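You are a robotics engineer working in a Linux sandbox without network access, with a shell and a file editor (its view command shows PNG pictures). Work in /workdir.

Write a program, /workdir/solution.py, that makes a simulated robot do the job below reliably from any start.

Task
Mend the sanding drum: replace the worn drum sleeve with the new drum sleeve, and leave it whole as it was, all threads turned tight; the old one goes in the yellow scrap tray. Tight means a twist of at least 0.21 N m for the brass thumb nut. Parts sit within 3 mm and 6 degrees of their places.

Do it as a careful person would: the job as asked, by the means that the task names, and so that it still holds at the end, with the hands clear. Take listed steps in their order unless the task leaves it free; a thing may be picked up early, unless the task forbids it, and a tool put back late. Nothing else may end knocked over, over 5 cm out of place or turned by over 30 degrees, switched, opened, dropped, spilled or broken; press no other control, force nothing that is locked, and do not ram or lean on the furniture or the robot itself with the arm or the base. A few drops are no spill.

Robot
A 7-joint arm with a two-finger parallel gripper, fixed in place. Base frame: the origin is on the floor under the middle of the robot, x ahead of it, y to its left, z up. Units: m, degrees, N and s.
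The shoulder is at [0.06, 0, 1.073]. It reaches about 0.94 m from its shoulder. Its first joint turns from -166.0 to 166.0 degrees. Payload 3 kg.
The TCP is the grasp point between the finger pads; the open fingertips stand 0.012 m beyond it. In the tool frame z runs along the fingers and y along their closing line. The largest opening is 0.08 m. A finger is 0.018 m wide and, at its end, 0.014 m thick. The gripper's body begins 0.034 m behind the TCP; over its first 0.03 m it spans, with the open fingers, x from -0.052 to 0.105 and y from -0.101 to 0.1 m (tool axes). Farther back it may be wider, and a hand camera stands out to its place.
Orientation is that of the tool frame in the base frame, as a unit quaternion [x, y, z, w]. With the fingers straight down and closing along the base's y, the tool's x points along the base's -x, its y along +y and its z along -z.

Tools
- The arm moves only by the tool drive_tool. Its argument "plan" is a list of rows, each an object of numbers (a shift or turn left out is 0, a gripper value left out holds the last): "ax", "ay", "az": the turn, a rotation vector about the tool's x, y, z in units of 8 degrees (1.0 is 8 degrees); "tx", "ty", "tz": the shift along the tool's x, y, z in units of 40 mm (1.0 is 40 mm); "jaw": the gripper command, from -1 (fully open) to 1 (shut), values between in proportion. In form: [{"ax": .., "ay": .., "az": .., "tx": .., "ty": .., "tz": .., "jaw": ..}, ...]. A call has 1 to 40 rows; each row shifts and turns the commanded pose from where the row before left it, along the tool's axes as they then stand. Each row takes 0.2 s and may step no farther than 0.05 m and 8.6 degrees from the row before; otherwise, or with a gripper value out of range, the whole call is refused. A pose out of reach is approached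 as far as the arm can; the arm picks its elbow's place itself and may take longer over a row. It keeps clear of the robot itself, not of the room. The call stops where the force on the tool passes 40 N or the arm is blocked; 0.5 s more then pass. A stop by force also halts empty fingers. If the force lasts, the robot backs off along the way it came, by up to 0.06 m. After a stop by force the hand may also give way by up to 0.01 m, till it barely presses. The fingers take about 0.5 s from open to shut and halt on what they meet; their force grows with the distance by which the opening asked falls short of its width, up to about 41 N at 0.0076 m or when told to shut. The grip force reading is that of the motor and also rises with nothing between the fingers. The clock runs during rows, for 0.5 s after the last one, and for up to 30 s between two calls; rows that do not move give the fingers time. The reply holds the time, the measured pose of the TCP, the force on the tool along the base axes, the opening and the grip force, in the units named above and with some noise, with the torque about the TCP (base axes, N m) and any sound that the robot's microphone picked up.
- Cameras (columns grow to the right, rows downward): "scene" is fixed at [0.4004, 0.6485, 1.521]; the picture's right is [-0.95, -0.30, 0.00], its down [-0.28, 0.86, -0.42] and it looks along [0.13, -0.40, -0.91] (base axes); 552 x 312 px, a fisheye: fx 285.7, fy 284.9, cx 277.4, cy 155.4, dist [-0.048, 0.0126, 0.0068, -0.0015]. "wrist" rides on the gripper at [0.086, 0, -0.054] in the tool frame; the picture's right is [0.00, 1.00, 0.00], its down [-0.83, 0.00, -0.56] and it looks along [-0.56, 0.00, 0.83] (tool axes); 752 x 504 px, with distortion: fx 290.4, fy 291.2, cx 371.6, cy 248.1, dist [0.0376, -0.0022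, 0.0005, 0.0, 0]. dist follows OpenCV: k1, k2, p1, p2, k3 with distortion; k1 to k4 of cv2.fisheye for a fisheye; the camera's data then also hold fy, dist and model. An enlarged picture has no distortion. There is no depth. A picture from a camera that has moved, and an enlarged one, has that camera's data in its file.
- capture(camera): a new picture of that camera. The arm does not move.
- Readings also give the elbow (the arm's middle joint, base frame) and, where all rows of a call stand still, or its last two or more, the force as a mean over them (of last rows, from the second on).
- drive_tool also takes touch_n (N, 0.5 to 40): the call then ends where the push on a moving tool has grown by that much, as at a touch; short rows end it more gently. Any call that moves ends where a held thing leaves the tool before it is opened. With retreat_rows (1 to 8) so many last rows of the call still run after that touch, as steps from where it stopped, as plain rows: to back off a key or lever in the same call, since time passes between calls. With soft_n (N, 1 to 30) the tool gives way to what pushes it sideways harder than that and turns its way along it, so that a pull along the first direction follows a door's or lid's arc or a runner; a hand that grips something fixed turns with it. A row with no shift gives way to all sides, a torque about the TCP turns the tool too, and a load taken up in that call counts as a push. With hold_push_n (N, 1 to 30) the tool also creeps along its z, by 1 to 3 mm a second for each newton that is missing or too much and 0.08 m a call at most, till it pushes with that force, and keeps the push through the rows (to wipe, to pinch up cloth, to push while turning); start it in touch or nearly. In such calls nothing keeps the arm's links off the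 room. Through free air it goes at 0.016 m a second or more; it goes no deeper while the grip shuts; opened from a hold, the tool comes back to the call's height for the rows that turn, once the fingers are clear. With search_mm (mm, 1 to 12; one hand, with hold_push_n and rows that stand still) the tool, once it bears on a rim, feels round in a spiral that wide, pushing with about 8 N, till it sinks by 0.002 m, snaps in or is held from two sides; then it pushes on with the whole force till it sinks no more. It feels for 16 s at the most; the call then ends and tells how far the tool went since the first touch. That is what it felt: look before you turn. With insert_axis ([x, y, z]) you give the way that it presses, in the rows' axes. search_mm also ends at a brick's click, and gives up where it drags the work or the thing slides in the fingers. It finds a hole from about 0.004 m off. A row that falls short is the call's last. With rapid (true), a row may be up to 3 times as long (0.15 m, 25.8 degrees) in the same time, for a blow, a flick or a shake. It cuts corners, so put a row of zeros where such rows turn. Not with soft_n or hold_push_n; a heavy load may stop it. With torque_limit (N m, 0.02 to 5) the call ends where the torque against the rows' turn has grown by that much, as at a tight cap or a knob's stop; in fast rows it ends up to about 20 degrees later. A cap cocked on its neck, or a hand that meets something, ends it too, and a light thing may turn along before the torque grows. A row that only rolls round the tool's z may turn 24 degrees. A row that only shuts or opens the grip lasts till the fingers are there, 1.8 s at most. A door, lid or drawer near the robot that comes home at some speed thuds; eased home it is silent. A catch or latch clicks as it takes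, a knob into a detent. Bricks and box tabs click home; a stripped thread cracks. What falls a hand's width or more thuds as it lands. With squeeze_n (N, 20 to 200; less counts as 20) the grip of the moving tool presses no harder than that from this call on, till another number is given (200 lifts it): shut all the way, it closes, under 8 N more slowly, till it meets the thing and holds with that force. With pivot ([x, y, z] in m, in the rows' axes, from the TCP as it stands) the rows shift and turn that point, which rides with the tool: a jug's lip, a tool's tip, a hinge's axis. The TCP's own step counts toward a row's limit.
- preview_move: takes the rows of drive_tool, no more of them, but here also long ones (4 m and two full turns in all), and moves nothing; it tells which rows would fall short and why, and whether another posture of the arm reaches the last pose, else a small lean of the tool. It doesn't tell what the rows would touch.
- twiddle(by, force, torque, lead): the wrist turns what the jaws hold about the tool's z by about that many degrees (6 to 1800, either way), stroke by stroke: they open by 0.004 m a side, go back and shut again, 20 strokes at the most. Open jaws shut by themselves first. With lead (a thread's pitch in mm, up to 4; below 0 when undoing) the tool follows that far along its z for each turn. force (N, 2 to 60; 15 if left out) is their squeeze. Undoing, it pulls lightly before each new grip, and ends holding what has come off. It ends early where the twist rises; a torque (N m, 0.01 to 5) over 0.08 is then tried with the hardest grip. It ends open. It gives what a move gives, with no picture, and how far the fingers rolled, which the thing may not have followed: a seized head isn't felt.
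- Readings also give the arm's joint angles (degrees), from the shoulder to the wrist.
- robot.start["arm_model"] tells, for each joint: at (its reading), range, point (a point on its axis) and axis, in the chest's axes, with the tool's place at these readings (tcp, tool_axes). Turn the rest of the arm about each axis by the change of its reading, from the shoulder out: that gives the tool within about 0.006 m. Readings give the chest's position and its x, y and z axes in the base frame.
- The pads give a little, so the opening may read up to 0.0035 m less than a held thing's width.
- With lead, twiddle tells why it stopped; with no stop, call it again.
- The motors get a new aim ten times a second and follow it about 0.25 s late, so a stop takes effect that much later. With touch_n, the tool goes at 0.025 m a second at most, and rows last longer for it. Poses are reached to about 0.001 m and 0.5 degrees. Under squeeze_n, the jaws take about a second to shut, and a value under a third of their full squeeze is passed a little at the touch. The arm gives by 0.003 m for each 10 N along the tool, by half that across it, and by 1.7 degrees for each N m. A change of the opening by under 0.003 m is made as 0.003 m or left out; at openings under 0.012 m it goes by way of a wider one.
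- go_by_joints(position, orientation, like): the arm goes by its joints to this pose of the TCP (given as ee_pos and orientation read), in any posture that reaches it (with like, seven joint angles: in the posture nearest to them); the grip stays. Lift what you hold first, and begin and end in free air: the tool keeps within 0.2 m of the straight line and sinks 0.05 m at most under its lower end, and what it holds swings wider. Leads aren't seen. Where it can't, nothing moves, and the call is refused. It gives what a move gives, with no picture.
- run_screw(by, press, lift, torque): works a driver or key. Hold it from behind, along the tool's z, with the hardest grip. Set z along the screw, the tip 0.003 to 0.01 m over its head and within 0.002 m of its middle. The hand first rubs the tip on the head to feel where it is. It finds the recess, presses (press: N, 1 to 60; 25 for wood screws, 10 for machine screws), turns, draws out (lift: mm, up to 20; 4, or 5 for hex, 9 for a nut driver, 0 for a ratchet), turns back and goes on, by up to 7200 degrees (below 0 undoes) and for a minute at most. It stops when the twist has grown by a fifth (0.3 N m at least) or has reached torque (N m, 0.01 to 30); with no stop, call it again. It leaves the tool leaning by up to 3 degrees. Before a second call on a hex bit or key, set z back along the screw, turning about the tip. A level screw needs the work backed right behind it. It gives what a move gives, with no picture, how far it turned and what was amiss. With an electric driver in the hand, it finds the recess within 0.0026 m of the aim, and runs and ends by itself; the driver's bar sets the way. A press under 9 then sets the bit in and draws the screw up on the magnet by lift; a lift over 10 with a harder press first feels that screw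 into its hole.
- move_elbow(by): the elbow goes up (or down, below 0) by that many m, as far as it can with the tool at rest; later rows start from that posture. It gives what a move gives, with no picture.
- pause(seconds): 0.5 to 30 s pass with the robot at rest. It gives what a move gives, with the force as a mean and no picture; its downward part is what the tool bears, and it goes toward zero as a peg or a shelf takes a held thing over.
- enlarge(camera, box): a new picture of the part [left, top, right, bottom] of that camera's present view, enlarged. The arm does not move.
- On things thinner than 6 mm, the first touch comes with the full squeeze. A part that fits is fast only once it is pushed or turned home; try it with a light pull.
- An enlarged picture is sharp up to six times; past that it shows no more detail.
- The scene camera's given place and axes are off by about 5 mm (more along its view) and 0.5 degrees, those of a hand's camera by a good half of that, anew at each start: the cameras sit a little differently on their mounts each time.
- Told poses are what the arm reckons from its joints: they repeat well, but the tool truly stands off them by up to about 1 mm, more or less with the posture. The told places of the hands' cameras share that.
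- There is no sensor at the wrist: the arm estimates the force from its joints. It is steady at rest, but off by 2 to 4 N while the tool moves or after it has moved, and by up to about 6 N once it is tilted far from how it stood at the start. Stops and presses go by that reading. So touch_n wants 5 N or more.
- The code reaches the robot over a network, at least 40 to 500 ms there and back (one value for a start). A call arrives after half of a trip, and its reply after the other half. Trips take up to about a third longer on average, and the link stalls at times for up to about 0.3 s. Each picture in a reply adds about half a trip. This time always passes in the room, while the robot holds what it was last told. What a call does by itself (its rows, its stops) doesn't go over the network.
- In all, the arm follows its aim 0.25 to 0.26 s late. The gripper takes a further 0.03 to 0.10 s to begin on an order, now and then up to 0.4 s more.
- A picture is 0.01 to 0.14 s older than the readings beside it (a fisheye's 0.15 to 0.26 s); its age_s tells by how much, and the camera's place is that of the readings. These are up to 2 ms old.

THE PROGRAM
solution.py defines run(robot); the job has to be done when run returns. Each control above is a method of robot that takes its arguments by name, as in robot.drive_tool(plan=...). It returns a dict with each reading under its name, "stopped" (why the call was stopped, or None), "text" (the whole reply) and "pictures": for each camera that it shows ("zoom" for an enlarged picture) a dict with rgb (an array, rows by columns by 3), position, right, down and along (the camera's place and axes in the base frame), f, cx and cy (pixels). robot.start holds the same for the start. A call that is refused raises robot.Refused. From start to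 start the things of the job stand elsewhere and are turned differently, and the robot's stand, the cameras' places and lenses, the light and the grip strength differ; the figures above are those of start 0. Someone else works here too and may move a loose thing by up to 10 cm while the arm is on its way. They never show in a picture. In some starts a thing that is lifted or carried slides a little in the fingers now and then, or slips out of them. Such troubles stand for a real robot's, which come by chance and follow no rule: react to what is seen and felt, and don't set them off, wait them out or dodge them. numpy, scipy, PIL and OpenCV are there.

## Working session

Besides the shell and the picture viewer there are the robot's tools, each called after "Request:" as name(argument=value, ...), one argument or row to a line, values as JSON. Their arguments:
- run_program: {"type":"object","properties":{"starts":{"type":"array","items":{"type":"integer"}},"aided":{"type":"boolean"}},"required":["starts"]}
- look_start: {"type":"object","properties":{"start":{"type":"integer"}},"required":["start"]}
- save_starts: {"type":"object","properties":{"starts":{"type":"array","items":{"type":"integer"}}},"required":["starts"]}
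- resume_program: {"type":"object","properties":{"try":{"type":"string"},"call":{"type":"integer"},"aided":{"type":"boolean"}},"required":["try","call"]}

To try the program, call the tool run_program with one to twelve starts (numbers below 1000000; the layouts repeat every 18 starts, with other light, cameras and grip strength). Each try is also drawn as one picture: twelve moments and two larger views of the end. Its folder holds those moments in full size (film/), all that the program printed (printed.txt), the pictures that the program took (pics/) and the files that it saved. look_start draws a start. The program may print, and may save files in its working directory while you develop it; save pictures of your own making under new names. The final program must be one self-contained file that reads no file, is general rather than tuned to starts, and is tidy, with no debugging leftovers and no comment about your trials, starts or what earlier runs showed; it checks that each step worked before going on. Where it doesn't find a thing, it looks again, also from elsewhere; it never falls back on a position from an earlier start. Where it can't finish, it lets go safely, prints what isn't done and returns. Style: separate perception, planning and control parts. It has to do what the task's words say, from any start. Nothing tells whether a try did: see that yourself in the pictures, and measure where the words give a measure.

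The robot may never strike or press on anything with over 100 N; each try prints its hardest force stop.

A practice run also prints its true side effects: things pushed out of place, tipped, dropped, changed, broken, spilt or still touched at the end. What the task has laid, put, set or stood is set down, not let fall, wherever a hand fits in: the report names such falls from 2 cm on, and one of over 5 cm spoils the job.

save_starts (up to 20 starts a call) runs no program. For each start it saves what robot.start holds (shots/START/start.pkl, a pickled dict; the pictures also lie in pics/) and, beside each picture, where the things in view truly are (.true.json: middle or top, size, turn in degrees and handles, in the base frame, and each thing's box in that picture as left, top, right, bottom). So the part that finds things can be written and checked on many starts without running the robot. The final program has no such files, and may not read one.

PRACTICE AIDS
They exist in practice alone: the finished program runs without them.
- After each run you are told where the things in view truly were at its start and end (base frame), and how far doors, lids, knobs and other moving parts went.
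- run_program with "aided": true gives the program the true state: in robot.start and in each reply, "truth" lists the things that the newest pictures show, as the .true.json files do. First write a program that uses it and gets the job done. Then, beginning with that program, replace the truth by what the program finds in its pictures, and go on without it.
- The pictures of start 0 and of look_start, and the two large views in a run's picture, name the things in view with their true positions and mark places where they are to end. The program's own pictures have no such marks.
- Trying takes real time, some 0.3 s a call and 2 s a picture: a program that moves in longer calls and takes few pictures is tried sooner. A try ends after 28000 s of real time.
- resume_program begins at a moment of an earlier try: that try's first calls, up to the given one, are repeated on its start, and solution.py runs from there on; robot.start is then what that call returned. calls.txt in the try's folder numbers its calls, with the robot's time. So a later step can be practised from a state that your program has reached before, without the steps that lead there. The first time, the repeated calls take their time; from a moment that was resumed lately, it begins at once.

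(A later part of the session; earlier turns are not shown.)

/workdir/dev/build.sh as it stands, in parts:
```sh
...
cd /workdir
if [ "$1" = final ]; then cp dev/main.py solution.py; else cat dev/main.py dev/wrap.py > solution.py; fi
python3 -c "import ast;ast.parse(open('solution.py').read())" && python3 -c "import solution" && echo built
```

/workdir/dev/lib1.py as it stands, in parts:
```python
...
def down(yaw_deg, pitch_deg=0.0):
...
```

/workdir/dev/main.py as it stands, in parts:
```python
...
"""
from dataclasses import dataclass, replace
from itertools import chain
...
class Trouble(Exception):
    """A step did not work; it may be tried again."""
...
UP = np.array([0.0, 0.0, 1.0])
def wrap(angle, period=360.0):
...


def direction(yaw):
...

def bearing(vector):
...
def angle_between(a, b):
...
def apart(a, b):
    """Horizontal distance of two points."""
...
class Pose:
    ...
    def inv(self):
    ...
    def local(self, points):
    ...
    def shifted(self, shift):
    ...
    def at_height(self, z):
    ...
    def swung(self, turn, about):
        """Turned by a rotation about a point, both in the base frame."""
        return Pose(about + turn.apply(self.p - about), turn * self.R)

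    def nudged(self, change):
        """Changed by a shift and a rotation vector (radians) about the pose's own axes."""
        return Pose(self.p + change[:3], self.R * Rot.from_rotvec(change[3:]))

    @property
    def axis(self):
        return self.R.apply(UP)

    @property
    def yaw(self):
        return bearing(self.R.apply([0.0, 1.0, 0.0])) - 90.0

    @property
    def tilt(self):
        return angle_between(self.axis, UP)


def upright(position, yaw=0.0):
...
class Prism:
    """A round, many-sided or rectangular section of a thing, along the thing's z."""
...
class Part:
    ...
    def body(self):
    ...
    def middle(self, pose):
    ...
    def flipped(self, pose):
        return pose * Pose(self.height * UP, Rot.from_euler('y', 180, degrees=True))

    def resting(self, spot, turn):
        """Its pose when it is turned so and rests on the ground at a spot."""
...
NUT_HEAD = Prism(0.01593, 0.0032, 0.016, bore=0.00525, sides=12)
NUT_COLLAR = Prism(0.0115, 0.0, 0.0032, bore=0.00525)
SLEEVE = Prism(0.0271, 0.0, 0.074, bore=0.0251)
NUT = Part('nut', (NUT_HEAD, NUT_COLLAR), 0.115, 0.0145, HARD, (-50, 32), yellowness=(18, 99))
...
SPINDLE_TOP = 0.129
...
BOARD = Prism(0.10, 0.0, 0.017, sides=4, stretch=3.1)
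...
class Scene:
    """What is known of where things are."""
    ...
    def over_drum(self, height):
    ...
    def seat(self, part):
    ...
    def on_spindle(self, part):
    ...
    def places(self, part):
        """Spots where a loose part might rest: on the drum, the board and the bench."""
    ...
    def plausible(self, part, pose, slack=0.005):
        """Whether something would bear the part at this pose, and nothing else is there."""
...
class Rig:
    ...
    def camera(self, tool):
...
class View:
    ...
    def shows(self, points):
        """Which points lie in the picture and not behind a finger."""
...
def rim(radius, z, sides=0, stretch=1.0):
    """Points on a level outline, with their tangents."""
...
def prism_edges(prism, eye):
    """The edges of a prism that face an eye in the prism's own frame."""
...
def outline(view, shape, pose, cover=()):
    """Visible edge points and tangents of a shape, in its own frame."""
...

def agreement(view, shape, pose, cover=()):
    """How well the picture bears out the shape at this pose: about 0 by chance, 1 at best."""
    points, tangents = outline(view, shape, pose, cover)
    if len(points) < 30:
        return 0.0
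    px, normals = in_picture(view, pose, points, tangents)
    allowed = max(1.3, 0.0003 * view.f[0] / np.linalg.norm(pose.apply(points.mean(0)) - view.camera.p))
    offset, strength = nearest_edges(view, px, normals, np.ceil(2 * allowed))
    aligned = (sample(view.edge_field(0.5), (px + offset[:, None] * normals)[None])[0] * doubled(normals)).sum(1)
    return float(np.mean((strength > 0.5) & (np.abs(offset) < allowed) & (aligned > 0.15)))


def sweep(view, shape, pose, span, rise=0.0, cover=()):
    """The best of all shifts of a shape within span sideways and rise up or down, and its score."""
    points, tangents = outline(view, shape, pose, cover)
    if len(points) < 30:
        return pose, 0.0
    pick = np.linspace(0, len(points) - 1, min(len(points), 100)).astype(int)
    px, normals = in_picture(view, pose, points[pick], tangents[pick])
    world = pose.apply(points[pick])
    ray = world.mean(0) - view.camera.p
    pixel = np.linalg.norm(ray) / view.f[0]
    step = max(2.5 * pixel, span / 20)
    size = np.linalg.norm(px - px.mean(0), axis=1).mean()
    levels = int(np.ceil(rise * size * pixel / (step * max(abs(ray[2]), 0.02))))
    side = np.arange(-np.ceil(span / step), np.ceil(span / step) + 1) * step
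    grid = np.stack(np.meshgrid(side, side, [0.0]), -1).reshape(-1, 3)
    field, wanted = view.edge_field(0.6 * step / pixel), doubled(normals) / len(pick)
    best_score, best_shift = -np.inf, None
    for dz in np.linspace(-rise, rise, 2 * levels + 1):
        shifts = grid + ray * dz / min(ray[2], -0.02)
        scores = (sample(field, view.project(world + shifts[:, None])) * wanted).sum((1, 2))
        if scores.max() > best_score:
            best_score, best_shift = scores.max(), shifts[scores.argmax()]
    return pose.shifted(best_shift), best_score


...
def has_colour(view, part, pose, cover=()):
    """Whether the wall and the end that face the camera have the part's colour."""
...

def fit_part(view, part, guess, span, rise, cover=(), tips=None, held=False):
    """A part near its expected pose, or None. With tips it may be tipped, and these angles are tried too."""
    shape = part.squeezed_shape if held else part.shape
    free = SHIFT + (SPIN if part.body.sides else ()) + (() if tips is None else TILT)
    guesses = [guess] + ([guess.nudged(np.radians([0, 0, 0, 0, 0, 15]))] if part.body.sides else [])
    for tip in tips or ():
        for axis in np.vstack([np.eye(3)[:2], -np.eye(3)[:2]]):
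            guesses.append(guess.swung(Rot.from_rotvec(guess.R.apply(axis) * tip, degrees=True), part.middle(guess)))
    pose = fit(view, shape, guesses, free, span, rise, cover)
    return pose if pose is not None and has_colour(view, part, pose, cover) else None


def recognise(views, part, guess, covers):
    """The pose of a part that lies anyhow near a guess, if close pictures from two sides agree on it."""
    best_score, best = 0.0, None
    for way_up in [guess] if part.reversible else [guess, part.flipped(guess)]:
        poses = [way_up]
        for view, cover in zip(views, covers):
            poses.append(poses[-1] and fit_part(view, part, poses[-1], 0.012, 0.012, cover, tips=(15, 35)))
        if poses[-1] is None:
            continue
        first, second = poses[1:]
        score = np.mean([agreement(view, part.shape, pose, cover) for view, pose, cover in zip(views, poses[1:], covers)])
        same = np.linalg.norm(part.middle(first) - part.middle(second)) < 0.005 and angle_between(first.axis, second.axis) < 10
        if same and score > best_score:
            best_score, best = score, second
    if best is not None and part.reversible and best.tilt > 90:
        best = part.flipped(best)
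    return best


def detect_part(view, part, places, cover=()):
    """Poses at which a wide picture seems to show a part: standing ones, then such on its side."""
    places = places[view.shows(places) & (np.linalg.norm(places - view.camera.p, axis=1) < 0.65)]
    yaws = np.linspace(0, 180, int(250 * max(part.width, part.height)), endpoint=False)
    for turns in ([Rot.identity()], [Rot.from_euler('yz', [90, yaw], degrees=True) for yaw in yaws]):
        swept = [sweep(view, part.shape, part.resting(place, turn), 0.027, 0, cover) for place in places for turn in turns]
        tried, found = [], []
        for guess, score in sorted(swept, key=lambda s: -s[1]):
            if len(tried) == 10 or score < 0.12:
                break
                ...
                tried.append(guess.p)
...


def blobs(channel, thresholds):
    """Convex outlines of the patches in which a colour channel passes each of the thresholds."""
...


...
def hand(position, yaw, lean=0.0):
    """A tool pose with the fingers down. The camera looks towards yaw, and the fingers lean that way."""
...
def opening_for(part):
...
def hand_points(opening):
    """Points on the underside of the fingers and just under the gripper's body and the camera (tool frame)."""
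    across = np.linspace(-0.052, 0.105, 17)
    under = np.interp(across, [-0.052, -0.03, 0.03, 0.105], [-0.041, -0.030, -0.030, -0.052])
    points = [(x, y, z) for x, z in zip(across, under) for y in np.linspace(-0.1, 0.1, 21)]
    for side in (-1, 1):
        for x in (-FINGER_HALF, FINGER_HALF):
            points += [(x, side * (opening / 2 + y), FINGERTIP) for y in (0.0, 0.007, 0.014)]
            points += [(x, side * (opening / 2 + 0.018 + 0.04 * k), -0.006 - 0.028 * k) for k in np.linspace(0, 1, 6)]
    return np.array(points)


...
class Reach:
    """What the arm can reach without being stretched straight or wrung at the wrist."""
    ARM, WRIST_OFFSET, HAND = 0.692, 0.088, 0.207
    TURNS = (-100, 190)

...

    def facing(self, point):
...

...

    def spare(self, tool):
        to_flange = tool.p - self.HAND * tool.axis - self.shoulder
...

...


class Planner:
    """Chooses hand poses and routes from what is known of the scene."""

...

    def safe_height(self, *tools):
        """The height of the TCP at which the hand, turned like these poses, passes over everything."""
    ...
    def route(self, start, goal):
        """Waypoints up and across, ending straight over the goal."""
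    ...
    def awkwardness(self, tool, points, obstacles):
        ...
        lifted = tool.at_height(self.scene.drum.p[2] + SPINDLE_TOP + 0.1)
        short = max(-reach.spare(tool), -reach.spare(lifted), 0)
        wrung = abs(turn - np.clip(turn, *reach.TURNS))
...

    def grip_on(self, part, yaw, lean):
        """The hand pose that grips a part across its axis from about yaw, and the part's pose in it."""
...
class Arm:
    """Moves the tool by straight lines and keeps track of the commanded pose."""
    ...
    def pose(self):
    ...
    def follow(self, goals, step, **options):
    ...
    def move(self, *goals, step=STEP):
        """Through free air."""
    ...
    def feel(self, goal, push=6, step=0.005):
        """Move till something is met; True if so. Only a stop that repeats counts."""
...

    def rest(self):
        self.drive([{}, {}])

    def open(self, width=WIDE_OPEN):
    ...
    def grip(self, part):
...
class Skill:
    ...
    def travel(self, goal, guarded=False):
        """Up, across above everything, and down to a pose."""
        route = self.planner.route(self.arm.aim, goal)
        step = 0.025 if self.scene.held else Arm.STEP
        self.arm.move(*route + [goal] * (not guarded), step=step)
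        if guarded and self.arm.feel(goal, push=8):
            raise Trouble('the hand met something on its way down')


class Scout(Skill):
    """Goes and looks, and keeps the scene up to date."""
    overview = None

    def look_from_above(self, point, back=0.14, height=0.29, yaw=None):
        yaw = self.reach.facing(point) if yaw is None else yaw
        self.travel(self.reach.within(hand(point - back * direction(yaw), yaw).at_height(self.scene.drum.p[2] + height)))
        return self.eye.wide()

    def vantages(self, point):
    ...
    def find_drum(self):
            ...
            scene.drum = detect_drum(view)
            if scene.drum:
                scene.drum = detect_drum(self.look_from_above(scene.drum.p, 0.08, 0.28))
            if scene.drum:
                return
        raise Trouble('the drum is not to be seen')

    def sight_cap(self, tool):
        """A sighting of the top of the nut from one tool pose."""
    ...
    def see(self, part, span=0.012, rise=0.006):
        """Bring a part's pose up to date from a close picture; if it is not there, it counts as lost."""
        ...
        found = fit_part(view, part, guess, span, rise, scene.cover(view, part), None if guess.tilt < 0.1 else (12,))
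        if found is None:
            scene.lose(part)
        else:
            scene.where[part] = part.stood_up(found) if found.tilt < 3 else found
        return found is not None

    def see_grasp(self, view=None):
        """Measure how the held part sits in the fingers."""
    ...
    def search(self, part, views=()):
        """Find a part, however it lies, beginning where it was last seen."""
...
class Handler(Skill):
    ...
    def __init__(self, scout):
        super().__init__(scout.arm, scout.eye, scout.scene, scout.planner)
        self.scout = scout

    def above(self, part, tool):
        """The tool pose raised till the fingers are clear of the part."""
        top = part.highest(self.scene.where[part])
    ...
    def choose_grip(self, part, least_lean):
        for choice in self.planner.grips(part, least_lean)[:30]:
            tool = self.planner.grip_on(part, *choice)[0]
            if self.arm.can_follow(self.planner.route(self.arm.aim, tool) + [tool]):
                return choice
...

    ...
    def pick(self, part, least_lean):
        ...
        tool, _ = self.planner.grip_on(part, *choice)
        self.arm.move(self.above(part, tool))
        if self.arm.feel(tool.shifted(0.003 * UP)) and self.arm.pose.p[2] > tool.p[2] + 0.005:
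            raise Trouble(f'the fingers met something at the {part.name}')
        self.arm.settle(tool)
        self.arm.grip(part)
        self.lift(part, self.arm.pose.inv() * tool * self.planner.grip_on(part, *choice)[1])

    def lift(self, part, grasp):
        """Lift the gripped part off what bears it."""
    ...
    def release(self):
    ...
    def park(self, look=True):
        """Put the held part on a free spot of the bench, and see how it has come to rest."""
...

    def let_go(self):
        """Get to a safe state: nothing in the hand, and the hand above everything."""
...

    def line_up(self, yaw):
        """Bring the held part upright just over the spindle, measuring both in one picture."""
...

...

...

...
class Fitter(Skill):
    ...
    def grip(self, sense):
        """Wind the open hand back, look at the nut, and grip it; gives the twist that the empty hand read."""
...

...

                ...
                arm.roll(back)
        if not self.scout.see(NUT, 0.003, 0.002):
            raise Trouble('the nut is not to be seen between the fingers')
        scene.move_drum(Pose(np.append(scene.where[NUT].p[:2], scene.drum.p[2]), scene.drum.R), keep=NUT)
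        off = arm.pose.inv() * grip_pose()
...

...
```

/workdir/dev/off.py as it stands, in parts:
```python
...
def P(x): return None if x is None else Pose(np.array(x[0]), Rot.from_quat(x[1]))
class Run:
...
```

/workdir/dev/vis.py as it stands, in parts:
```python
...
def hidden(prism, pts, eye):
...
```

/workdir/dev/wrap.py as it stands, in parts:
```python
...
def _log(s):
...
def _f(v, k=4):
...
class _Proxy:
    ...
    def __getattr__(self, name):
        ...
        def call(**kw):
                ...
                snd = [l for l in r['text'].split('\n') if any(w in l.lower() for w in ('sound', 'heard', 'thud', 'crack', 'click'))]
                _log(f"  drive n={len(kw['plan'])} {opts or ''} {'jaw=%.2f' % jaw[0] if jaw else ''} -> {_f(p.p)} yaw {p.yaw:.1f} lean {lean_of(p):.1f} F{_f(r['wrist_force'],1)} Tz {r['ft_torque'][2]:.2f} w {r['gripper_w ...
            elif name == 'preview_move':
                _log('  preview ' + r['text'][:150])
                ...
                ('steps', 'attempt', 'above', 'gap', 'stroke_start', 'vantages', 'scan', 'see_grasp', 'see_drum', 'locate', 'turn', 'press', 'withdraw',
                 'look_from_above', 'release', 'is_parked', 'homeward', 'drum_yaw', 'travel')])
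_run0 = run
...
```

View /workdir/work/m.png

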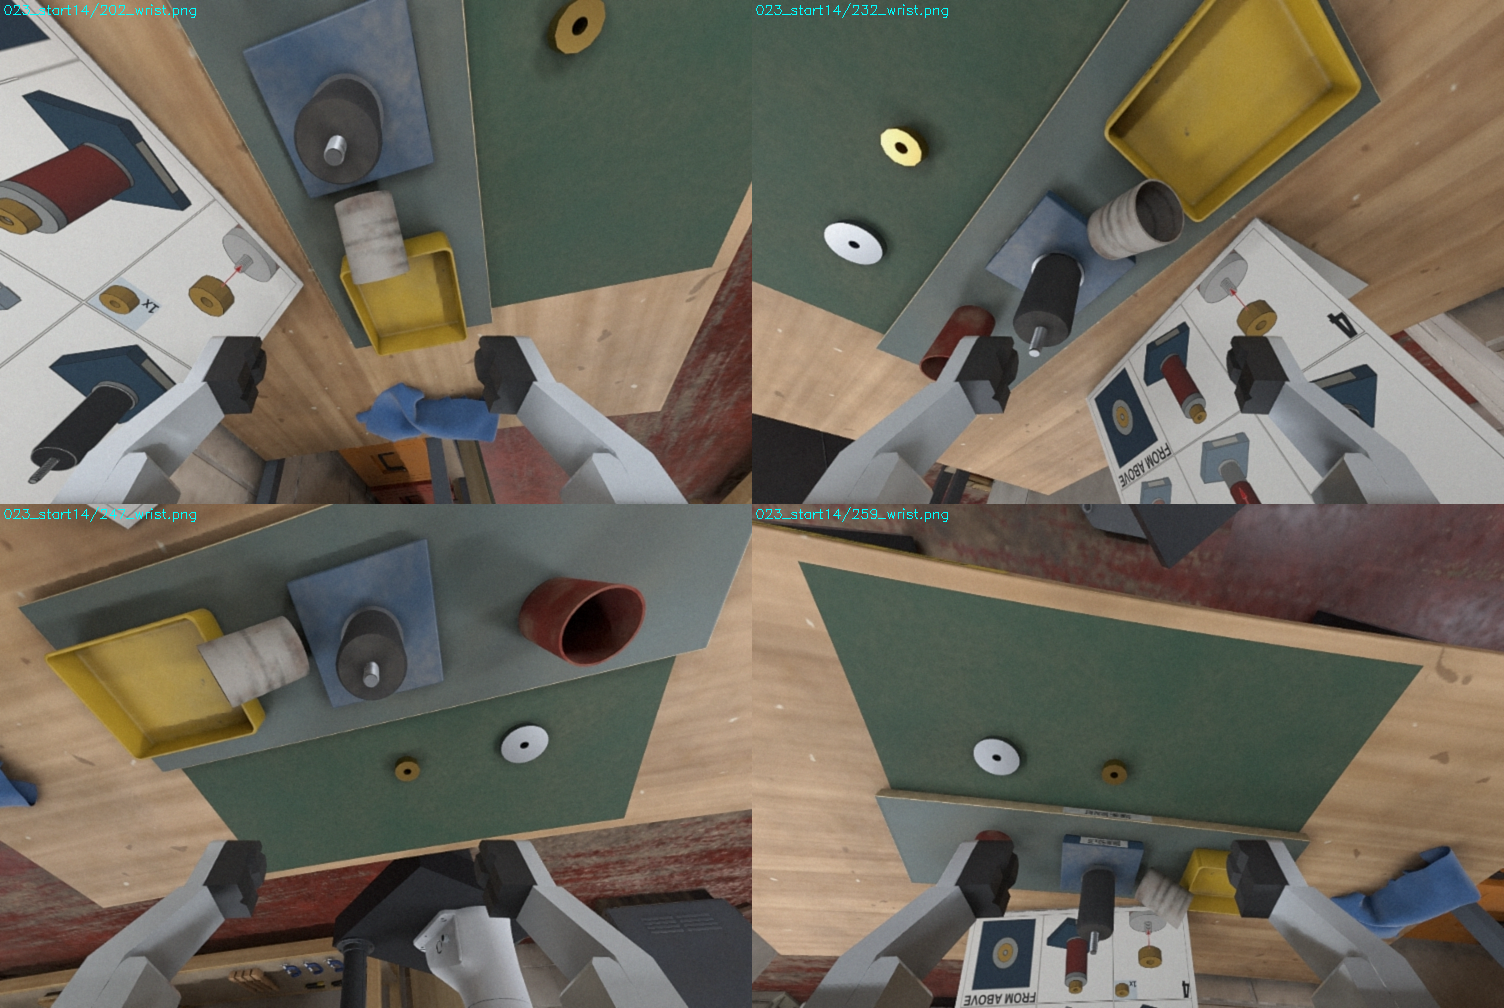

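```bash
cd /workdir && cp dev/main.py dev/main_v24.py && python3 - <<'E'
s=open('dev/main.py').read()
def rep(a,b,n=1):
    global s
    assert s.count(a)==n,(s.count(a),a)
    s=s.replace(a,b)
rep("NUT_COLLAR = Prism(0.0115,","NUT_COLLAR = Prism(0.011,")
rep("""        return pose * Pose(self.height * UP, Rot.from_euler('y', 180, degrees=True))
""","""        \"\"\"Turned over, with its main body in the same place.\"\"\"
        return pose * Pose((self.body.low + self.body.high) * UP, Rot.from_euler('y', 180, degrees=True))
""")
rep('''def agreement(view, shape, pose, cover=()):
    """How well the picture bears out the shape at this pose: about 0 by chance, 1 at best."""
    points, tangents = outline(view, shape, pose, cover)
    if len(points) < 30:
        return 0.0
    px, normals''','''def support(view, pose, points, tangents):
    """The share of some edge points that the picture bears out: about 0 by chance, 1 at best."""
    px, normals''')
rep('''def sweep(view,''','''def agreement(view, shape, pose, cover=()):
    """How well the picture bears out the shape at this pose."""
    points, tangents = outline(view, shape, pose, cover)
    return support(view, pose, points, tangents) if len(points) >= 30 else 0.0


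def sweep(view,''')
rep('''def fit_part(view,''','''def right_way_up(view, part, pose, cover=()):
    """The pose, or the same turned over: the outline is nearly the same, but the hole's mouth is elsewhere."""
    def evidence(way):
        mouth = rim(part.body.bore, part.height * (way.local(view.camera.p)[2] > 0))
        return support(view, way, *mouth) + agreement(view, part.shape, way, cover)

    other = part.flipped(pose)
    return other if evidence(other) > evidence(pose) + 0.3 else pose


def fit_part(view,''')
rep('''    return pose if pose is not None and has_colour(view, part, pose, cover) else None
''','''    if pose is None or not has_colour(view, part, pose, cover):
        return None
    return pose if part.reversible else right_way_up(view, part, pose, cover)
''')
a=s.index("    best_score, best = 0.0, None\n    for way_up in")
b=s.index("def detect_part(")
s=s[:a]+'''    poses = [guess]
    for view, cover in zip(views, covers):
        poses.append(fit_part(view, part, poses[-1], 0.012, 0.012, cover, tips=(15, 35)))
        if poses[-1] is None:
            return None
    first, second = poses[1:]
    crossing = abs(wrap(angle_between(first.axis, second.axis), 180))
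    if np.linalg.norm(part.middle(first) - part.middle(second)) > 0.005 or crossing > 10:
        return None
    return part.flipped(second) if part.reversible and second.tilt > 90 else second


'''+s[b:]
open('dev/main.py','w').write(s)
E
python3 dev/t_nut.py
cat > dev/t_way.py <<'E'
import sys; sys.path.insert(0,'/workdir/dev')
from off import *
from multiprocessing import Pool
def job(d):
    out=[]
    try: r=Run(d)
    except Exception: return out
    for rec in r.fits:
        if rec['tag']!='NUT' or rec['result'] is None: continue
        t=rec['truth'].get('brass thumb nut')
        if t is None: continue
        v=r.view(rec); p=P(rec['result']); c=r.cover(rec)
        if np.linalg.norm(M.NUT.middle(p)-t['centre'])>0.008: continue
        def ev(way):
            return M.support(v,way,*M.rim(0.00525,0.016*(way.local(v.camera.p)[2]>0)))+M.agreement(v,M.NUT.shape,way,c)
        out.append((d,rec['pic'],round(v.f[0]),t['tilt'],round(p.tilt),round(ev(p),2),round(ev(M.NUT.flipped(p)),2)))
    return out
ds=sorted(glob.glob('runs/02[0235]_*'))
R=sum(Pool(8).map(job,ds),[])
d=np.array([x[5]-x[6] for x in R]); print(len(R),np.percentile(d,[0,1,5,25,50,100]))
for x in sorted(R,key=lambda x:x[5]-x[6])[:25]: print(x)
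print([x for x in R if x[3]>20][:30])
E
nproc; python3 dev/t_way.py
```

```text
269 (array([0.291 , 0.4425, 0.7514]), 179.6) 0.93
269 (array([0.2911, 0.4425, 0.7512]), 179.6) 0.94
272 (array([0.2886, 0.4394, 0.7512]), 179.8) 0.96
272 (array([0.2886, 0.4395, 0.751 ]), 179.8) 0.94
290 (array([0.291 , 0.4423, 0.7512]), 179.6) 0.94
290 (array([0.2911, 0.4424, 0.751 ]), 179.6) 0.95
292 (array([0.2888, 0.4398, 0.7511]), 179.7) 0.94
292 (array([0.2888, 0.4399, 0.7509]), 179.8) 0.92
296 (array([0.2889, 0.4412, 0.7511]), 179.8) 0.88
296 (array([0.2889, 0.4413, 0.751 ]), 179.6) 0.89
2
758 [-0.11    0.3813  1.0085  1.23    1.41    1.58  ]
('runs/025_start29', 28, 1025, 0, 0, 0.09, 0.2)
('runs/023_start16', 28, 1026, 0, 0, 0.01, 0.12)
('runs/025_start29', 54, 1021, 0, 0, 0.2, 0.08)
('runs/020_start1', 27, 1021, 0, 0, 0.46, 0.33)
('runs/023_start16', 59, 1021, 0, 0, 0.21, 0.08)
('runs/022_start5', 29, 1021, 0, 0, 0.37, 0.14)
('runs/020_start12', 28, 290, 0, 6, 2.0, 1.67)
('runs/020_start12', 28, 290, 0, 7, 2.0, 1.67)
('runs/020_start12', 30, 1021, 0, 0, 0.72, 0.3)
('runs/023_start16', 26, 290, 0, 2, 1.5, 1.03)
('runs/023_start16', 57, 290, 0, 3, 1.68, 1.11)
('runs/020_start1', 25, 290, 0, 7, 2.0, 1.41)
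('runs/025_start29', 26, 290, 0, 1, 1.96, 1.23)
('runs/025_start29', 52, 290, 0, 1, 1.94, 1.21)
('runs/022_start9', 64, 1022, 0, 0, 2.0, 1.23)
('runs/022_start5', 27, 290, 0, 1, 1.99, 1.18)
('runs/020_start1', 62, 1022, 0, 0, 2.0, 1.18)
('runs/022_start15', 63, 1026, 0, 0, 2.0, 1.14)
('runs/020_start1', 63, 1022, 0, 0, 1.99, 1.11)
('runs/022_start10', 73, 1022, 0, 0, 1.99, 1.1)
('runs/022_start15', 11, 1022, 0, 0, 1.63, 0.71)
('runs/020_start1', 60, 1022, 0, 0, 2.0, 1.07)
('runs/020_start1', 61, 1026, 0, 0, 2.0, 1.06)
('runs/022_start15', 61, 1022, 0, 0, 2.0, 1.06)
('runs/020_start15', 77, 1022, 0, 0, 2.0, 1.05)
[]
```

```bash
cd /workdir && cat > dev/t_det.py <<'E'
import sys,re,time; sys.path.insert(0,'/workdir/dev')
from off import *
from multiprocessing import Pool
N={'nut': 'brass thumb nut', 'washer': 'clamp washer', 'worn sleeve': 'worn drum sleeve', 'new sleeve': 'new drum sleeve'}
PARTS={p.name:p for p in (M.NUT,M.WASHER,M.WORN,M.NEW)}
def cases(d,most=4):
    cur=None; out=[]; k=0
    for l in open(d+'/log.txt'):
        m=re.search(r'> search (nut|washer|worn sleeve|new sleeve)',l)
        if m: cur=m.group(1); k=0
        elif re.search(r'> (take|pick|scrap|fit_on|line_up|set_down|remove_\w+|grip|inspect|put_aside)',l): cur=None
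        m=re.search(r'capture pic#(\d+)',l)
        if m and cur and k<most: out.append((d,int(m.group(1)),cur)); k+=1
    return out
def job(c):
    d,pic,name=c; r=Run(d); part=PARTS[name]
    rec=next((x for x in r.fits if x['pic']==pic and x['tag']=='BASE'),None)
    if rec is None or N[name] not in rec['truth']: return None
    v=r.view(rec); T=rec['truth']; sc=M.Scene()
    sc.drum=P(rec['result'] or rec['guesses'][0])
    ahead=M.bearing(sc.drum.p-np.array([0.06,0,0]))
    sc.board=M.upright(sc.over_drum(-M.BOARD.high), sc.drum.yaw+90*round(M.wrap(ahead-90-sc.drum.yaw)/90))
    t=T['yellow scrap tray']; sc.tray=M.upright([*t['centre'][:2],sc.drum.p[2]],t['yaw'])
    for n,p in PARTS.items():
        if p is not part and N[n] in T and T[N[n]]['tilt']<5: sc.where[p]=M.upright(np.array(T[N[n]]['centre'])-p.height/2*UP)
    t=T[N[name]]; cov=sc.cover(v,part); t0=time.time(); res=[]
    for g in M.detect_part(v,part,*([sc.places(part)] if not hasattr(sc,'nooks') else [sc.places(part),sc.nooks()]),cov):
        if not sc.plausible(part,g,0.02): continue
        ok=np.linalg.norm(part.middle(g)-t['centre'])<0.02
        res.append(('*' if ok else '')+f'{M.agreement(v,part.shape,g,cov):.2f}/{g.tilt:.0f}')
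        if ok: break
    return f"{d[5:]} {pic} {name} tilt {t['tilt']} shown {bool(v.shows(np.array(t['centre'])))} {time.time()-t0:.0f}s {' '.join(res)}"
if __name__=='__main__':
    ds=sum([sorted(glob.glob('runs/'+a)) for a in sys.argv[1:]],[])
    cs=[]
    for d in ds:
        c=cases(d); cs+=c[:12]
    for r in Pool(2).imap(job,cs):
        if r: print(r,flush=True)
E
timeout 570 python3 dev/t_det.py '02[035]_*' '022_*'
```

```text
020_start0 11 new sleeve tilt 0 shown True 1s *0.92/0
020_start1 25 nut tilt 0 shown True 2s *1.00/4
020_start12 28 nut tilt 0 shown True 2s *1.00/6
023_start11 30 washer tilt 0 shown True 1s *0.94/1
023_start11 34 worn sleeve tilt 90 shown True 11s *0.87/90
023_start11 46 worn sleeve tilt 180 shown True 1s *0.75/0
023_start11 50 new sleeve tilt 90 shown True 11s *0.93/95
023_start11 59 new sleeve tilt 0 shown True 1s *0.76/1
023_start13 29 washer tilt 0 shown True 1s *0.96/1
023_start13 36 worn sleeve tilt 0 shown True 1s *0.75/1
023_start13 45 washer tilt 0 shown True 1s *0.93/1
023_start14 30 washer tilt 0 shown True 1s *0.93/0
023_start14 34 worn sleeve tilt 57 shown True 12s 0.65/9 0.64/90
023_start14 37 worn sleeve tilt 57 shown True 15s 0.96/71 0.84/93 0.66/93 0.60/93 *0.60/82
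023_start14 50 worn sleeve tilt 57 shown True 12s 0.75/28 0.75/94 0.62/94 0.62/72
023_start14 57 worn sleeve tilt 57 shown True 15s 0.72/91 0.67/90
023_start14 69 worn sleeve tilt 57 shown True 12s 
023_start14 72 worn sleeve tilt 57 shown True 13s 0.86/92 0.78/96 0.68/94 0.64/96 0.62/92 *0.61/82
023_start14 85 worn sleeve tilt 57 shown True 11s 0.70/95 0.64/93
023_start14 90 worn sleeve tilt 57 shown True 14s 0.78/91 0.66/90
023_start14 104 worn sleeve tilt 57 shown True 10s 0.61/9 0.73/90
023_start14 109 worn sleeve tilt 57 shown True 14s 0.77/93 0.70/96 0.64/94 0.62/92 *0.61/82
023_start14 120 worn sleeve tilt 57 shown True 11s 0.81/94 0.76/85 0.64/93
023_start16 26 nut tilt 0 shown True 1s *0.88/2
023_start16 30 washer tilt 156 shown True 1s *0.93/20
023_start16 35 washer tilt 180 shown True 1s *0.95/0
023_start16 41 worn sleeve tilt 0 shown True 1s *0.77/1
023_start16 57 nut tilt 0 shown True 1s *0.89/3
023_start2 29 washer tilt 0 shown True 1s *0.94/0
023_start2 33 worn sleeve tilt 91 shown True 12s 0.86/49 0.86/105 *0.83/91
023_start8 30 washer tilt 0 shown True 1s *0.92/1
023_start8 34 worn sleeve tilt 109 shown True 11s *0.82/108
025_start29 26 nut tilt 0 shown True 1s *0.96/1
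025_start29 30 washer tilt 0 shown True 1s *0.90/0
025_start29 52 nut tilt 0 shown True 1s *0.96/1
022_start10 29 washer tilt 0 shown True 1s *0.86/1
022_start10 41 new sleeve tilt 0 shown True 1s *0.93/0
022_start10 45 new sleeve tilt 0 shown True 1s *0.85/0
022_start5 27 nut tilt 0 shown True 2s *0.99/1
022_start5 41 new sleeve tilt 0 shown True 1s *0.81/0
```

```bash
cd /workdir && python3 - <<'E'
s=open('dev/main.py').read()
def rep(a,b,n=1):
    global s
    assert s.count(a)==n,(s.count(a),a)
    s=s.replace(a,b)
a=s.index("def detect_part(")
b=s.index("def blobs(")
s=s[:a]+'''def likeness(view, part, pose, cover):
    """The agreement of a part's outline with a picture, counting for less where much of it is hidden."""
    whole = len(prism_edges(part.body, pose.local(view.camera.p))[0])
    shown = len(outline(view, part.shape, pose, cover)[0]) / whole
    return agreement(view, part.shape, pose, cover) * min(0.4 + shown, 1)


def best_matches(view, part, guesses, cover):
    """(likeness, pose) of the best matches of a part near any of many guesses, the best first."""
    tried, found = [], []
    for guess, score in sorted((sweep(view, part.shape, g, 0.027, 0, cover) for g in guesses), key=lambda s: -s[1]):
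        if len(tried) == 10 or score < 0.12:
            break
        if all(np.linalg.norm(guess.p - t) > 0.01 for t in tried) and has_colour(view, part, guess, cover):
            tried.append(guess.p)
            pose = fit_part(view, part, guess, 0.004, 0.012, cover, tips=())
            if pose is not None:
                found.append((likeness(view, part, pose, cover), pose))
    found.sort(key=lambda match: -match[0])
    middles = [part.middle(pose) for _, pose in found]
    return [match for k, match in enumerate(found) if all(apart(middles[k], m) > 0.01 for m in middles[:k])]


def detect_part(view, part, places, cover=()):
    """Poses at which a wide picture seems to show a part: standing, lying, leaning, and last the doubtful."""
    places = places[view.shows(places) & (np.linalg.norm(places - view.camera.p, axis=1) < 0.65)]
    step, doubtful = 0.72 / max(part.width, part.height), []
    for tilt, yaws in ((0, [0]), (90, np.arange(0, 180, step)), (55, np.arange(0, 360, step))):
        turns = [Rot.from_euler('yz', [tilt, yaw], degrees=True) for yaw in yaws]
        for score, pose in best_matches(view, part, [part.resting(p, turn) for p in places for turn in turns], cover):
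            if score > 0.72:
                yield pose
            else:
                doubtful.append((score, pose))
    yield from [pose for _, pose in sorted(doubtful, key=lambda match: -match[0])[:2]]


'''+s[b:]
open('dev/main.py','w').write(s)
E
sed -i 's/M.agreement(v,part.shape,g,cov):.2f/M.likeness(v,part,g,cov):.2f/' dev/t_det.py; timeout 570 python3 dev/t_det.py '023_*' '022_*'
```

```text
023_start11 30 washer tilt 0 shown True 1s *0.94/1
023_start11 34 worn sleeve tilt 90 shown True 12s *0.87/90
023_start11 46 worn sleeve tilt 180 shown True 1s *0.75/0
023_start11 50 new sleeve tilt 90 shown True 13s *0.84/91
023_start11 59 new sleeve tilt 0 shown True 1s *0.76/1
023_start13 29 washer tilt 0 shown True 1s *0.96/1
023_start13 36 worn sleeve tilt 0 shown True 1s *0.75/1
023_start13 45 washer tilt 0 shown True 1s *0.93/1
023_start14 30 washer tilt 0 shown True 1s *0.93/0
023_start14 34 worn sleeve tilt 57 shown True 33s *0.95/57
023_start14 37 worn sleeve tilt 57 shown True 39s 0.83/93 0.76/88 *0.96/57
023_start14 50 worn sleeve tilt 57 shown True 35s 0.74/94 0.86/57 *0.85/56
023_start14 57 worn sleeve tilt 57 shown True 45s 0.75/91 *0.94/58
023_start14 69 worn sleeve tilt 57 shown True 35s *0.94/57
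023_start14 72 worn sleeve tilt 57 shown True 40s 0.86/92 0.75/97 *0.96/57
023_start14 85 worn sleeve tilt 57 shown True 36s *0.85/56
023_start14 90 worn sleeve tilt 57 shown True 52s 0.78/90 0.75/90 *0.93/56
023_start14 104 worn sleeve tilt 57 shown True 42s *0.96/57
023_start14 109 worn sleeve tilt 57 shown True 48s 0.78/88 *0.94/57
023_start14 120 worn sleeve tilt 57 shown True 41s 0.79/95 *0.83/56
023_start16 26 nut tilt 0 shown True 2s *0.88/2
023_start16 30 washer tilt 156 shown True 1s *0.94/20
023_start16 35 washer tilt 180 shown True 1s *0.95/0
023_start16 41 worn sleeve tilt 0 shown True 1s *0.77/1
023_start16 57 nut tilt 0 shown True 2s *0.89/3
023_start2 29 washer tilt 0 shown True 1s *0.94/0
023_start2 33 worn sleeve tilt 91 shown True 15s 0.86/49 *0.83/91
023_start8 30 washer tilt 0 shown True 1s *0.92/1
023_start8 34 worn sleeve tilt 109 shown True 15s *0.85/108
022_start10 29 washer tilt 0 shown True 1s *0.87/1
022_start10 41 new sleeve tilt 0 shown True 1s *0.93/0
022_start10 45 new sleeve tilt 0 shown True 1s *0.85/0
022_start5 27 nut tilt 0 shown True 2s *0.99/1
022_start5 41 new sleeve tilt 0 shown True 1s *0.81/0
```

```bash
cd /workdir && python3 - <<'E'
s=open('dev/main.py').read()
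def rep(a,b,n=1):
    global s
    assert s.count(a)==n,(s.count(a),a)
    s=s.replace(a,b)
rep('''    """Points on the underside of the fingers and just under the gripper's body and the camera (tool frame)."""
''','''    """Points on the fingers, under the gripper's body and the camera, and on the hand's flanks (tool frame)."""
''')
rep('''for y in np.linspace(-0.1, 0.1, 21)]
    for side in (-1, 1):
''','''for y in np.linspace(-0.1, 0.1, 21)]
    points += [(x, y, z) for x in across[[0, -1]] for y in np.linspace(-0.1, 0.1, 21) for z in np.linspace(-0.11, -0.05, 7)]
    points += [(x, y, z) for x in (-0.06, 0.06) for y in np.linspace(-0.06, 0.06, 7) for z in np.linspace(-0.25, -0.12, 10)]
    for side in (-1, 1):
''')
rep('''    """What the arm can reach without being stretched straight or wrung at the wrist."""
    ARM, WRIST_OFFSET, HAND = 0.692, 0.088, 0.207
''','''    """What the arm can reach without being stretched straight, folded up or wrung at the wrist."""
    STRETCHED, FOLDED = 0.692, 0.26
    WRIST_OFFSET, HAND = 0.088, 0.207
''')
a=s.index("    def spare(self, tool):")
b=s.index("class Planner:")
s=s[:a]+'''    def wrist(self, tool):
        flange = tool.p - self.HAND * tool.axis
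        inward = np.cross(tool.axis, np.cross(self.shoulder - flange, tool.axis))
        return flange + self.WRIST_OFFSET * inward / np.linalg.norm(inward)

    def excess(self, tool):
        """How much too far from the shoulder a pose is; below 0, how much too near."""
        wrist = self.wrist(tool)
        return max(np.linalg.norm(wrist - self.shoulder) - self.STRETCHED, 0) + min(apart(wrist, self.shoulder) - self.FOLDED, 0)

    def within(self, tool):
        """The pose itself, or the same shifted towards or away from the shoulder till it can be reached."""
        for _ in range(100):
            tool = tool.shifted(-0.005 * np.sign(self.excess(tool)) * direction(self.facing(tool.p)))
        return tool

    def swing(self, tool, elbow):
        """How far the elbow is out to the side."""
        return abs((elbow - self.shoulder) @ direction(self.facing(self.wrist(tool)) + 90))


'''+s[b:]
rep("short = max(-reach.spare(tool), -reach.spare(lifted), 0)","short = max(abs(reach.excess(tool)), abs(reach.excess(lifted)))")
rep('''    def rest(self):
''','''    def raise_elbow(self):
        self.reading = self.robot.move_elbow(by=0.3)
        self.aim = self.pose

    def rest(self):
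''')
rep('''    @property
    def opening(self):
        return self.reading''','''    @property
    def elbow(self):
        return np.array(self.reading['elbow'], float)

    @property
    def opening(self):
        return self.reading''')
rep('''        route = self.planner.route(self.arm.aim, goal)
        step = 0.025 if self.scene.held else Arm.STEP
        self.arm.move(*route + [goal] * (not guarded), step=step)
        if guarded and self.arm.feel(goal, push=8):
            raise Trouble('the hand met something on its way down')
''','''        route = self.planner.route(self.arm.aim, goal)
        step = 0.025 if self.scene.held else Arm.STEP
        self.arm.move(*route + [goal] * (not guarded), step=step)
        if self.straighten() and not guarded:
            self.arm.move(goal)
        if guarded and self.arm.feel(goal, push=8):
            raise Trouble('the hand met something on its way down')

    def straighten(self):
        """Bring an elbow that has swung out for a leaning hand back up; True if it had to be."""
        arm = self.arm
        swung = arm.pose.tilt > 165 and self.reach.swing(arm.pose, arm.elbow) > 0.06
        if swung:
            arm.raise_elbow()
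        return swung
''')
rep('''        self.scout = scout

    def above(self''','''        self.scout = scout
        self.misses = []       # tool poses at which a grip has failed

    def above(self''')
rep('''        for choice in self.planner.grips(part, least_lean)[:30]:
            tool = self.planner.grip_on(part, *choice)[0]
            if''','''        """The best grip in reach, other than those that have failed."""
        def failures(tool):
            return sum(apart(tool.p, miss.p) < 0.015 and (tool.inv() * miss).R.magnitude() < 0.3 for miss in self.misses)

        grips = [(choice, self.planner.grip_on(part, *choice)[0]) for choice in self.planner.grips(part, least_lean)[:30]]
        for choice, tool in sorted(grips, key=lambda grip: failures(grip[1])):
            if''')
rep('''        self.arm.move(self.above(part, tool))
        if self.arm.feel(tool.shifted(0.003''','''        self.arm.move(self.above(part, tool))
        self.misses.append(tool)
        if self.arm.feel(tool.shifted(0.003''')
rep('''        self.arm.grip(part)
        self.lift(part''','''        self.arm.grip(part)
        self.misses.pop()
        self.lift(part''')
rep('''        if scene.drum:
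            arm.follow([arm.aim.at_height(max(arm.aim.p[2], self.planner.safe_height(arm.aim)))], 0.015)
''','''        if scene.drum:
            level = hand(arm.aim.p, arm.aim.yaw)
            height = max(arm.aim.p[2], self.planner.safe_height(arm.aim, level))
            arm.follow([arm.aim.at_height(height), self.reach.within(level.at_height(height))], 0.015)
            arm.aim = arm.pose
            self.straighten()
''')
# turned-over nut
rep('''        if found is None:
            self.arm.rest()
            raise Trouble(f'the {part.name} does not sit well in the fingers')
        scene.grasp = view.tool.inv() * found
''','''        if found is None:
            self.arm.rest()
            raise Trouble(f'the {part.name} does not sit well in the fingers')
        before, scene.grasp = scene.grasp, view.tool.inv() * found
        if angle_between(before.axis, scene.grasp.axis) > 90:
            raise Trouble(f'the {part.name} is the wrong way up')
''')
rep('''        if not self.scout.see(NUT, 0.003, 0.002):
            raise Trouble('the nut is not to be seen between the fingers')
''','''        if not (self.scout.see(NUT, 0.003, 0.002) and scene.on_spindle(NUT)):
            raise Trouble('the nut is not to be seen between the fingers')
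''')
open('dev/main.py','w').write(s)
w=open('dev/wrap.py').read()
w=w.replace("""            elif name == 'preview_move':""","""            elif name == 'move_elbow':
                _log(f"  elbow {_f(r['elbow'],3)} j {_f(r['joint angles'],0)} {_f(r['ee_pos'])} {r['stopped']} {r['text'][:200]!r}")
            elif name == 'preview_move':""")
w=w.replace("""j7 {r['joint angles'][6]:.0f}""","""j3 {r['joint angles'][2]:.0f} j7 {r['joint angles'][6]:.0f}""")
w=w.replace("'drum_yaw', 'travel')","'drum_yaw', 'travel', 'straighten')")
open('dev/wrap.py','w').write(w)
E
grep -n "spare\|\.ARM" dev/main.py; cat dev/main.py dev/wrap.py dev/drop.py > solution.py; python3 -c "import solution"
```

```text
(no output)
```

```bash
cd /workdir && python3 - <<'E'
s=open('dev/main.py').read()
def rep(a,b,n=1):
    global s
    assert s.count(a)==n,(s.count(a),a)
    s=s.replace(a,b)
rep("0.003, 0.002) and scene.on_spindle(NUT)):","0.003, 0.002) and scene.where[NUT].tilt < 20):")
a=s.index("    def let_go(self):")
b=s.index("    def line_up(")
s=s[:a]+'''    def put_away(self, on_the_spot):
        """Put the held part down: where it is if it is part way on the drum, else on the bench."""
        arm, scene = self.arm, self.scene
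        below = (arm.pose * scene.grasp).p
        threaded = apart(below, scene.drum.p) < 0.008 and below[2] < scene.drum.p[2] + SPINDLE_TOP - 0.002
        if threaded or on_the_spot:
            ground = scene.seat(scene.held).p[2] if threaded else scene.board.p[2] - 0.01
            arm.feel(arm.aim.shifted((ground - below[2]) * UP))
            self.release()
        else:
            self.park(look=False)

    def rise(self):
        """Bring the hand above everything, fingers down."""
        arm = self.arm
        level = hand(arm.aim.p, arm.aim.yaw)
        height = max(arm.aim.p[2], self.planner.safe_height(arm.aim, level))
        arm.follow([arm.aim.at_height(height), self.reach.within(level.at_height(height))], 0.015)
        arm.aim = arm.pose
        self.straighten()

    def let_go(self):
        """Get to a safe state: nothing in the hand, and the hand above everything."""
        arm, scene = self.arm, self.scene
        part = scene.held or NUT
        for on_the_spot in (False, False, True, True):
            try:
                if scene.held and not arm.holding:
                    scene.last_seen[part], scene.held = arm.pose.p, None
                if scene.held:
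                    self.put_away(on_the_spot)
                arm.open(max(arm.opening, opening_for(part)))
            except Trouble as trouble:
                print(f'  trouble: {trouble}')
            if scene.drum:
                with suppress(Trouble):
                    self.rise()
            if not scene.held:
                return

'''+s[b:]
rep("from dataclasses import","from contextlib import suppress\nfrom dataclasses import")
open('dev/main.py','w').write(s)
E
cat dev/main.py dev/wrap.py dev/drop.py > solution.py; python3 -c "import solution"
```

```text
(no output)
```

Request:
run_program(
  starts=[11,14,8,2],
  aided=true,
)

```text
start 11: the program ran to its end; ended at 3434 s after 933 calls; force stops 0; side effects: drum worn on the floor; drum worn was dropped, not set down; picture: runs/026_start11/film.png
truly, at the start (base frame, m): new drum sleeve middle [0.693, 0.414, 0.794], turned 6.0 degrees; clamp washer middle [0.463, 0.562, 0.867], turned -45.0 degrees; brass thumb nut middle [0.463, 0.562, 0.88], turned -45.0 degrees; worn drum sleeve middle [0.463, 0.562, 0.825], turned -45.0 degrees; yellow scrap tray top [0.311, 0.714, 0.761], turned -45.0 degrees; sanding drum middle [0.463, 0.562, 0.821], turned -45.0 degrees; yellow scrap tray middle [0.311, 0.714, 0.774], turned -45.0 degrees
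truly, at the end (base frame, m): new drum sleeve middle [0.693, 0.414, 0.794], turned 6.0 degrees; clamp washer middle [0.231, 0.543, 0.744], turned -27.0 degrees; brass thumb nut middle [0.336, 0.435, 0.748], turned 14.0 degrees; yellow scrap tray top [0.311, 0.714, 0.761], turned -45.0 degrees; sanding drum middle [0.463, 0.562, 0.821], turned -45.0 degrees; sanding drum kit board middle [0.463, 0.562, 0.748], turned -45.0 degrees; sanding drum leaflet middle [0.62, 0.749, 0.873], turned -48.0 degrees; yellow scrap tray middle [0.311, 0.714, 0.774], turned -45.0 degrees
find and measure the drum
find the tray and the new sleeve
take the nut off
take the washer off
  DROP washer at row 3 of 5
  trouble: the part has slipped out of the fingers
put the worn sleeve in the scrap tray
  DROP worn sleeve at row 3 of 11
  trouble: the part has slipped out of the fingers
  trouble: the worn sleeve is not to be seen
  trouble: the worn sleeve is not to be seen
  trouble: the worn sleeve is not to be seen
  trouble: the worn sleeve is not to be seen
  trouble: the worn sleeve is not to be seen
Not done: put the worn sleeve in the scrap tray; fit the new sleeve; fit the washer; screw the nut on tight; check the result.
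calls 933 pics 401 clock 3434.0

start 14: the program ran to its end; ended at 1500 s after 470 calls; force stops 0; side effects: none; picture: runs/026_start14/film.png
truly, at the start (base frame, m): new drum sleeve middle [0.562, 0.358, 0.794], turned 77.0 degrees; clamp washer middle [0.463, 0.491, 0.867], turned -45.0 degrees; brass thumb nut middle [0.463, 0.491, 0.88], turned -45.0 degrees; worn drum sleeve middle [0.463, 0.491, 0.825], turned -45.0 degrees; yellow scrap tray top [0.311, 0.643, 0.761], turned -45.0 degrees; yellow scrap tray middle [0.311, 0.643, 0.774], turned -45.0 degrees
truly, at the end (base frame, m): new drum sleeve middle [0.562, 0.358, 0.794], turned 77.0 degrees; clamp washer middle [0.443, 0.259, 0.744], turned -62.0 degrees; brass thumb nut middle [0.337, 0.364, 0.748], turned 17.0 degrees; worn drum sleeve middle [0.239, 0.521, 0.777], turned -44.0 degrees; yellow scrap tray top [0.311, 0.644, 0.761], turned -45.0 degrees; yellow scrap tray middle [0.311, 0.644, 0.774], turned -45.0 degrees; sanding drum middle [0.463, 0.491, 0.821], turned -45.0 degrees; sanding drum kit board middle [0.463, 0.491, 0.748], turned -45.0 degrees
find and measure the drum
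find the tray and the new sleeve
take the nut off
take the washer off
  DROP washer at row 3 of 5
  trouble: the part has slipped out of the fingers
put the worn sleeve in the scrap tray
  DROP worn sleeve at row 3 of 12
  trouble: the part has slipped out of the fingers
  trouble: the worn sleeve is not to be seen
  trouble: the fingers met something at the worn sleeve
  trouble: the fingers met something at the worn sleeve
  trouble: the arm fell short of its goal
  trouble: the part has slipped out of the fingers
Not done: put the worn sleeve in the scrap tray; fit the new sleeve; fit the washer; screw the nut on tight; check the result.
calls 470 pics 152 clock 1499.6

start 8: the program ran to its end; ended at 3284 s after 934 calls; force stops 0; side effects: drum worn was dropped, not set down; picture: runs/026_start8/film.png
truly, at the start (base frame, m): new drum sleeve middle [0.586, -0.033, 0.794], turned -88.0 degrees; clamp washer middle [0.625, 0.07, 0.867], turned -90.0 degrees; brass thumb nut middle [0.625, 0.07, 0.88], turned -90.0 degrees; worn drum sleeve middle [0.625, 0.07, 0.825], turned -90.0 degrees; yellow scrap tray top [0.625, 0.285, 0.761], turned -90.0 degrees; yellow scrap tray middle [0.625, 0.285, 0.774], turned -90.0 degrees; sanding drum middle [0.625, 0.07, 0.821], turned -90.0 degrees; sanding drum kit board middle [0.625, 0.07, 0.748], turned -90.0 degrees
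truly, at the end (base frame, m): new drum sleeve middle [0.586, -0.033, 0.794], turned -88.0 degrees; clamp washer middle [0.446, 0.221, 0.744], turned -67.0 degrees; brass thumb nut middle [0.445, 0.071, 0.748], turned -29.0 degrees; worn drum sleeve middle [0.638, 0.162, 0.793], turned 41.0 degrees; sanding drum middle [0.625, 0.07, 0.821], turned -90.0 degrees; sanding drum kit board middle [0.625, 0.07, 0.748], turned -90.0 degrees; sanding drum leaflet middle [0.892, 0.067, 0.873], turned -84.0 degrees
find and measure the drum
find the tray and the new sleeve
take the nut off
take the washer off
  DROP washer at row 3 of 5
  trouble: the part has slipped out of the fingers
put the worn sleeve in the scrap tray
  DROP worn sleeve at row 3 of 12
  trouble: the part has slipped out of the fingers
  trouble: the worn sleeve is not to be seen
  trouble: the worn sleeve is not to be seen
  trouble: the worn sleeve is not to be seen
  trouble: the worn sleeve is not to be seen
  trouble: the worn sleeve is not to be seen
Not done: put the worn sleeve in the scrap tray; fit the new sleeve; fit the washer; screw the nut on tight; check the result.
calls 934 pics 400 clock 3283.7

start 2: the program ran to its end; ended at 1624 s after 430 calls; force stops 0; side effects: drum sleeve on the floor; picture: runs/026_start2/film.png
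truly, at the start (base frame, m): new drum sleeve middle [0.606, 0.52, 0.794], turned -104.0 degrees; clamp washer middle [0.392, 0.633, 0.867], turned -45.0 degrees; brass thumb nut middle [0.392, 0.633, 0.88], turned -45.0 degrees; worn drum sleeve middle [0.392, 0.633, 0.825], turned -45.0 degrees; yellow scrap tray top [0.24, 0.785, 0.761], turned -45.0 degrees
truly, at the end (base frame, m): clamp washer middle [0.158, 0.612, 0.744], turned -27.0 degrees; brass thumb nut middle [0.265, 0.507, 0.748], turned 18.0 degrees; worn drum sleeve middle [0.24, 0.783, 0.798], turned -90.0 degrees; yellow scrap tray top [0.24, 0.785, 0.761], turned -45.0 degrees; yellow scrap tray middle [0.24, 0.785, 0.774], turned -45.0 degrees
find and measure the drum
find the tray and the new sleeve
take the nut off
take the washer off
  DROP washer at row 3 of 5
  trouble: the part has slipped out of the fingers
put the worn sleeve in the scrap tray
  DROP worn sleeve at row 3 of 11
  trouble: the part has slipped out of the fingers
fit the new sleeve
  DROP new sleeve at row 13 of 17
  trouble: the part has slipped out of the fingers
  DROP new sleeve at row 10 of 14
  trouble: the part has slipped out of the fingers
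  trouble: the new sleeve is not to be seen
  trouble: the new sleeve is not to be seen
  trouble: the new sleeve is not to be seen
  trouble: the arm fell short of its goal
Not done: fit the new sleeve; fit the washer; screw the nut on tight; check the result.
calls 430 pics 99 clock 1624.4
```

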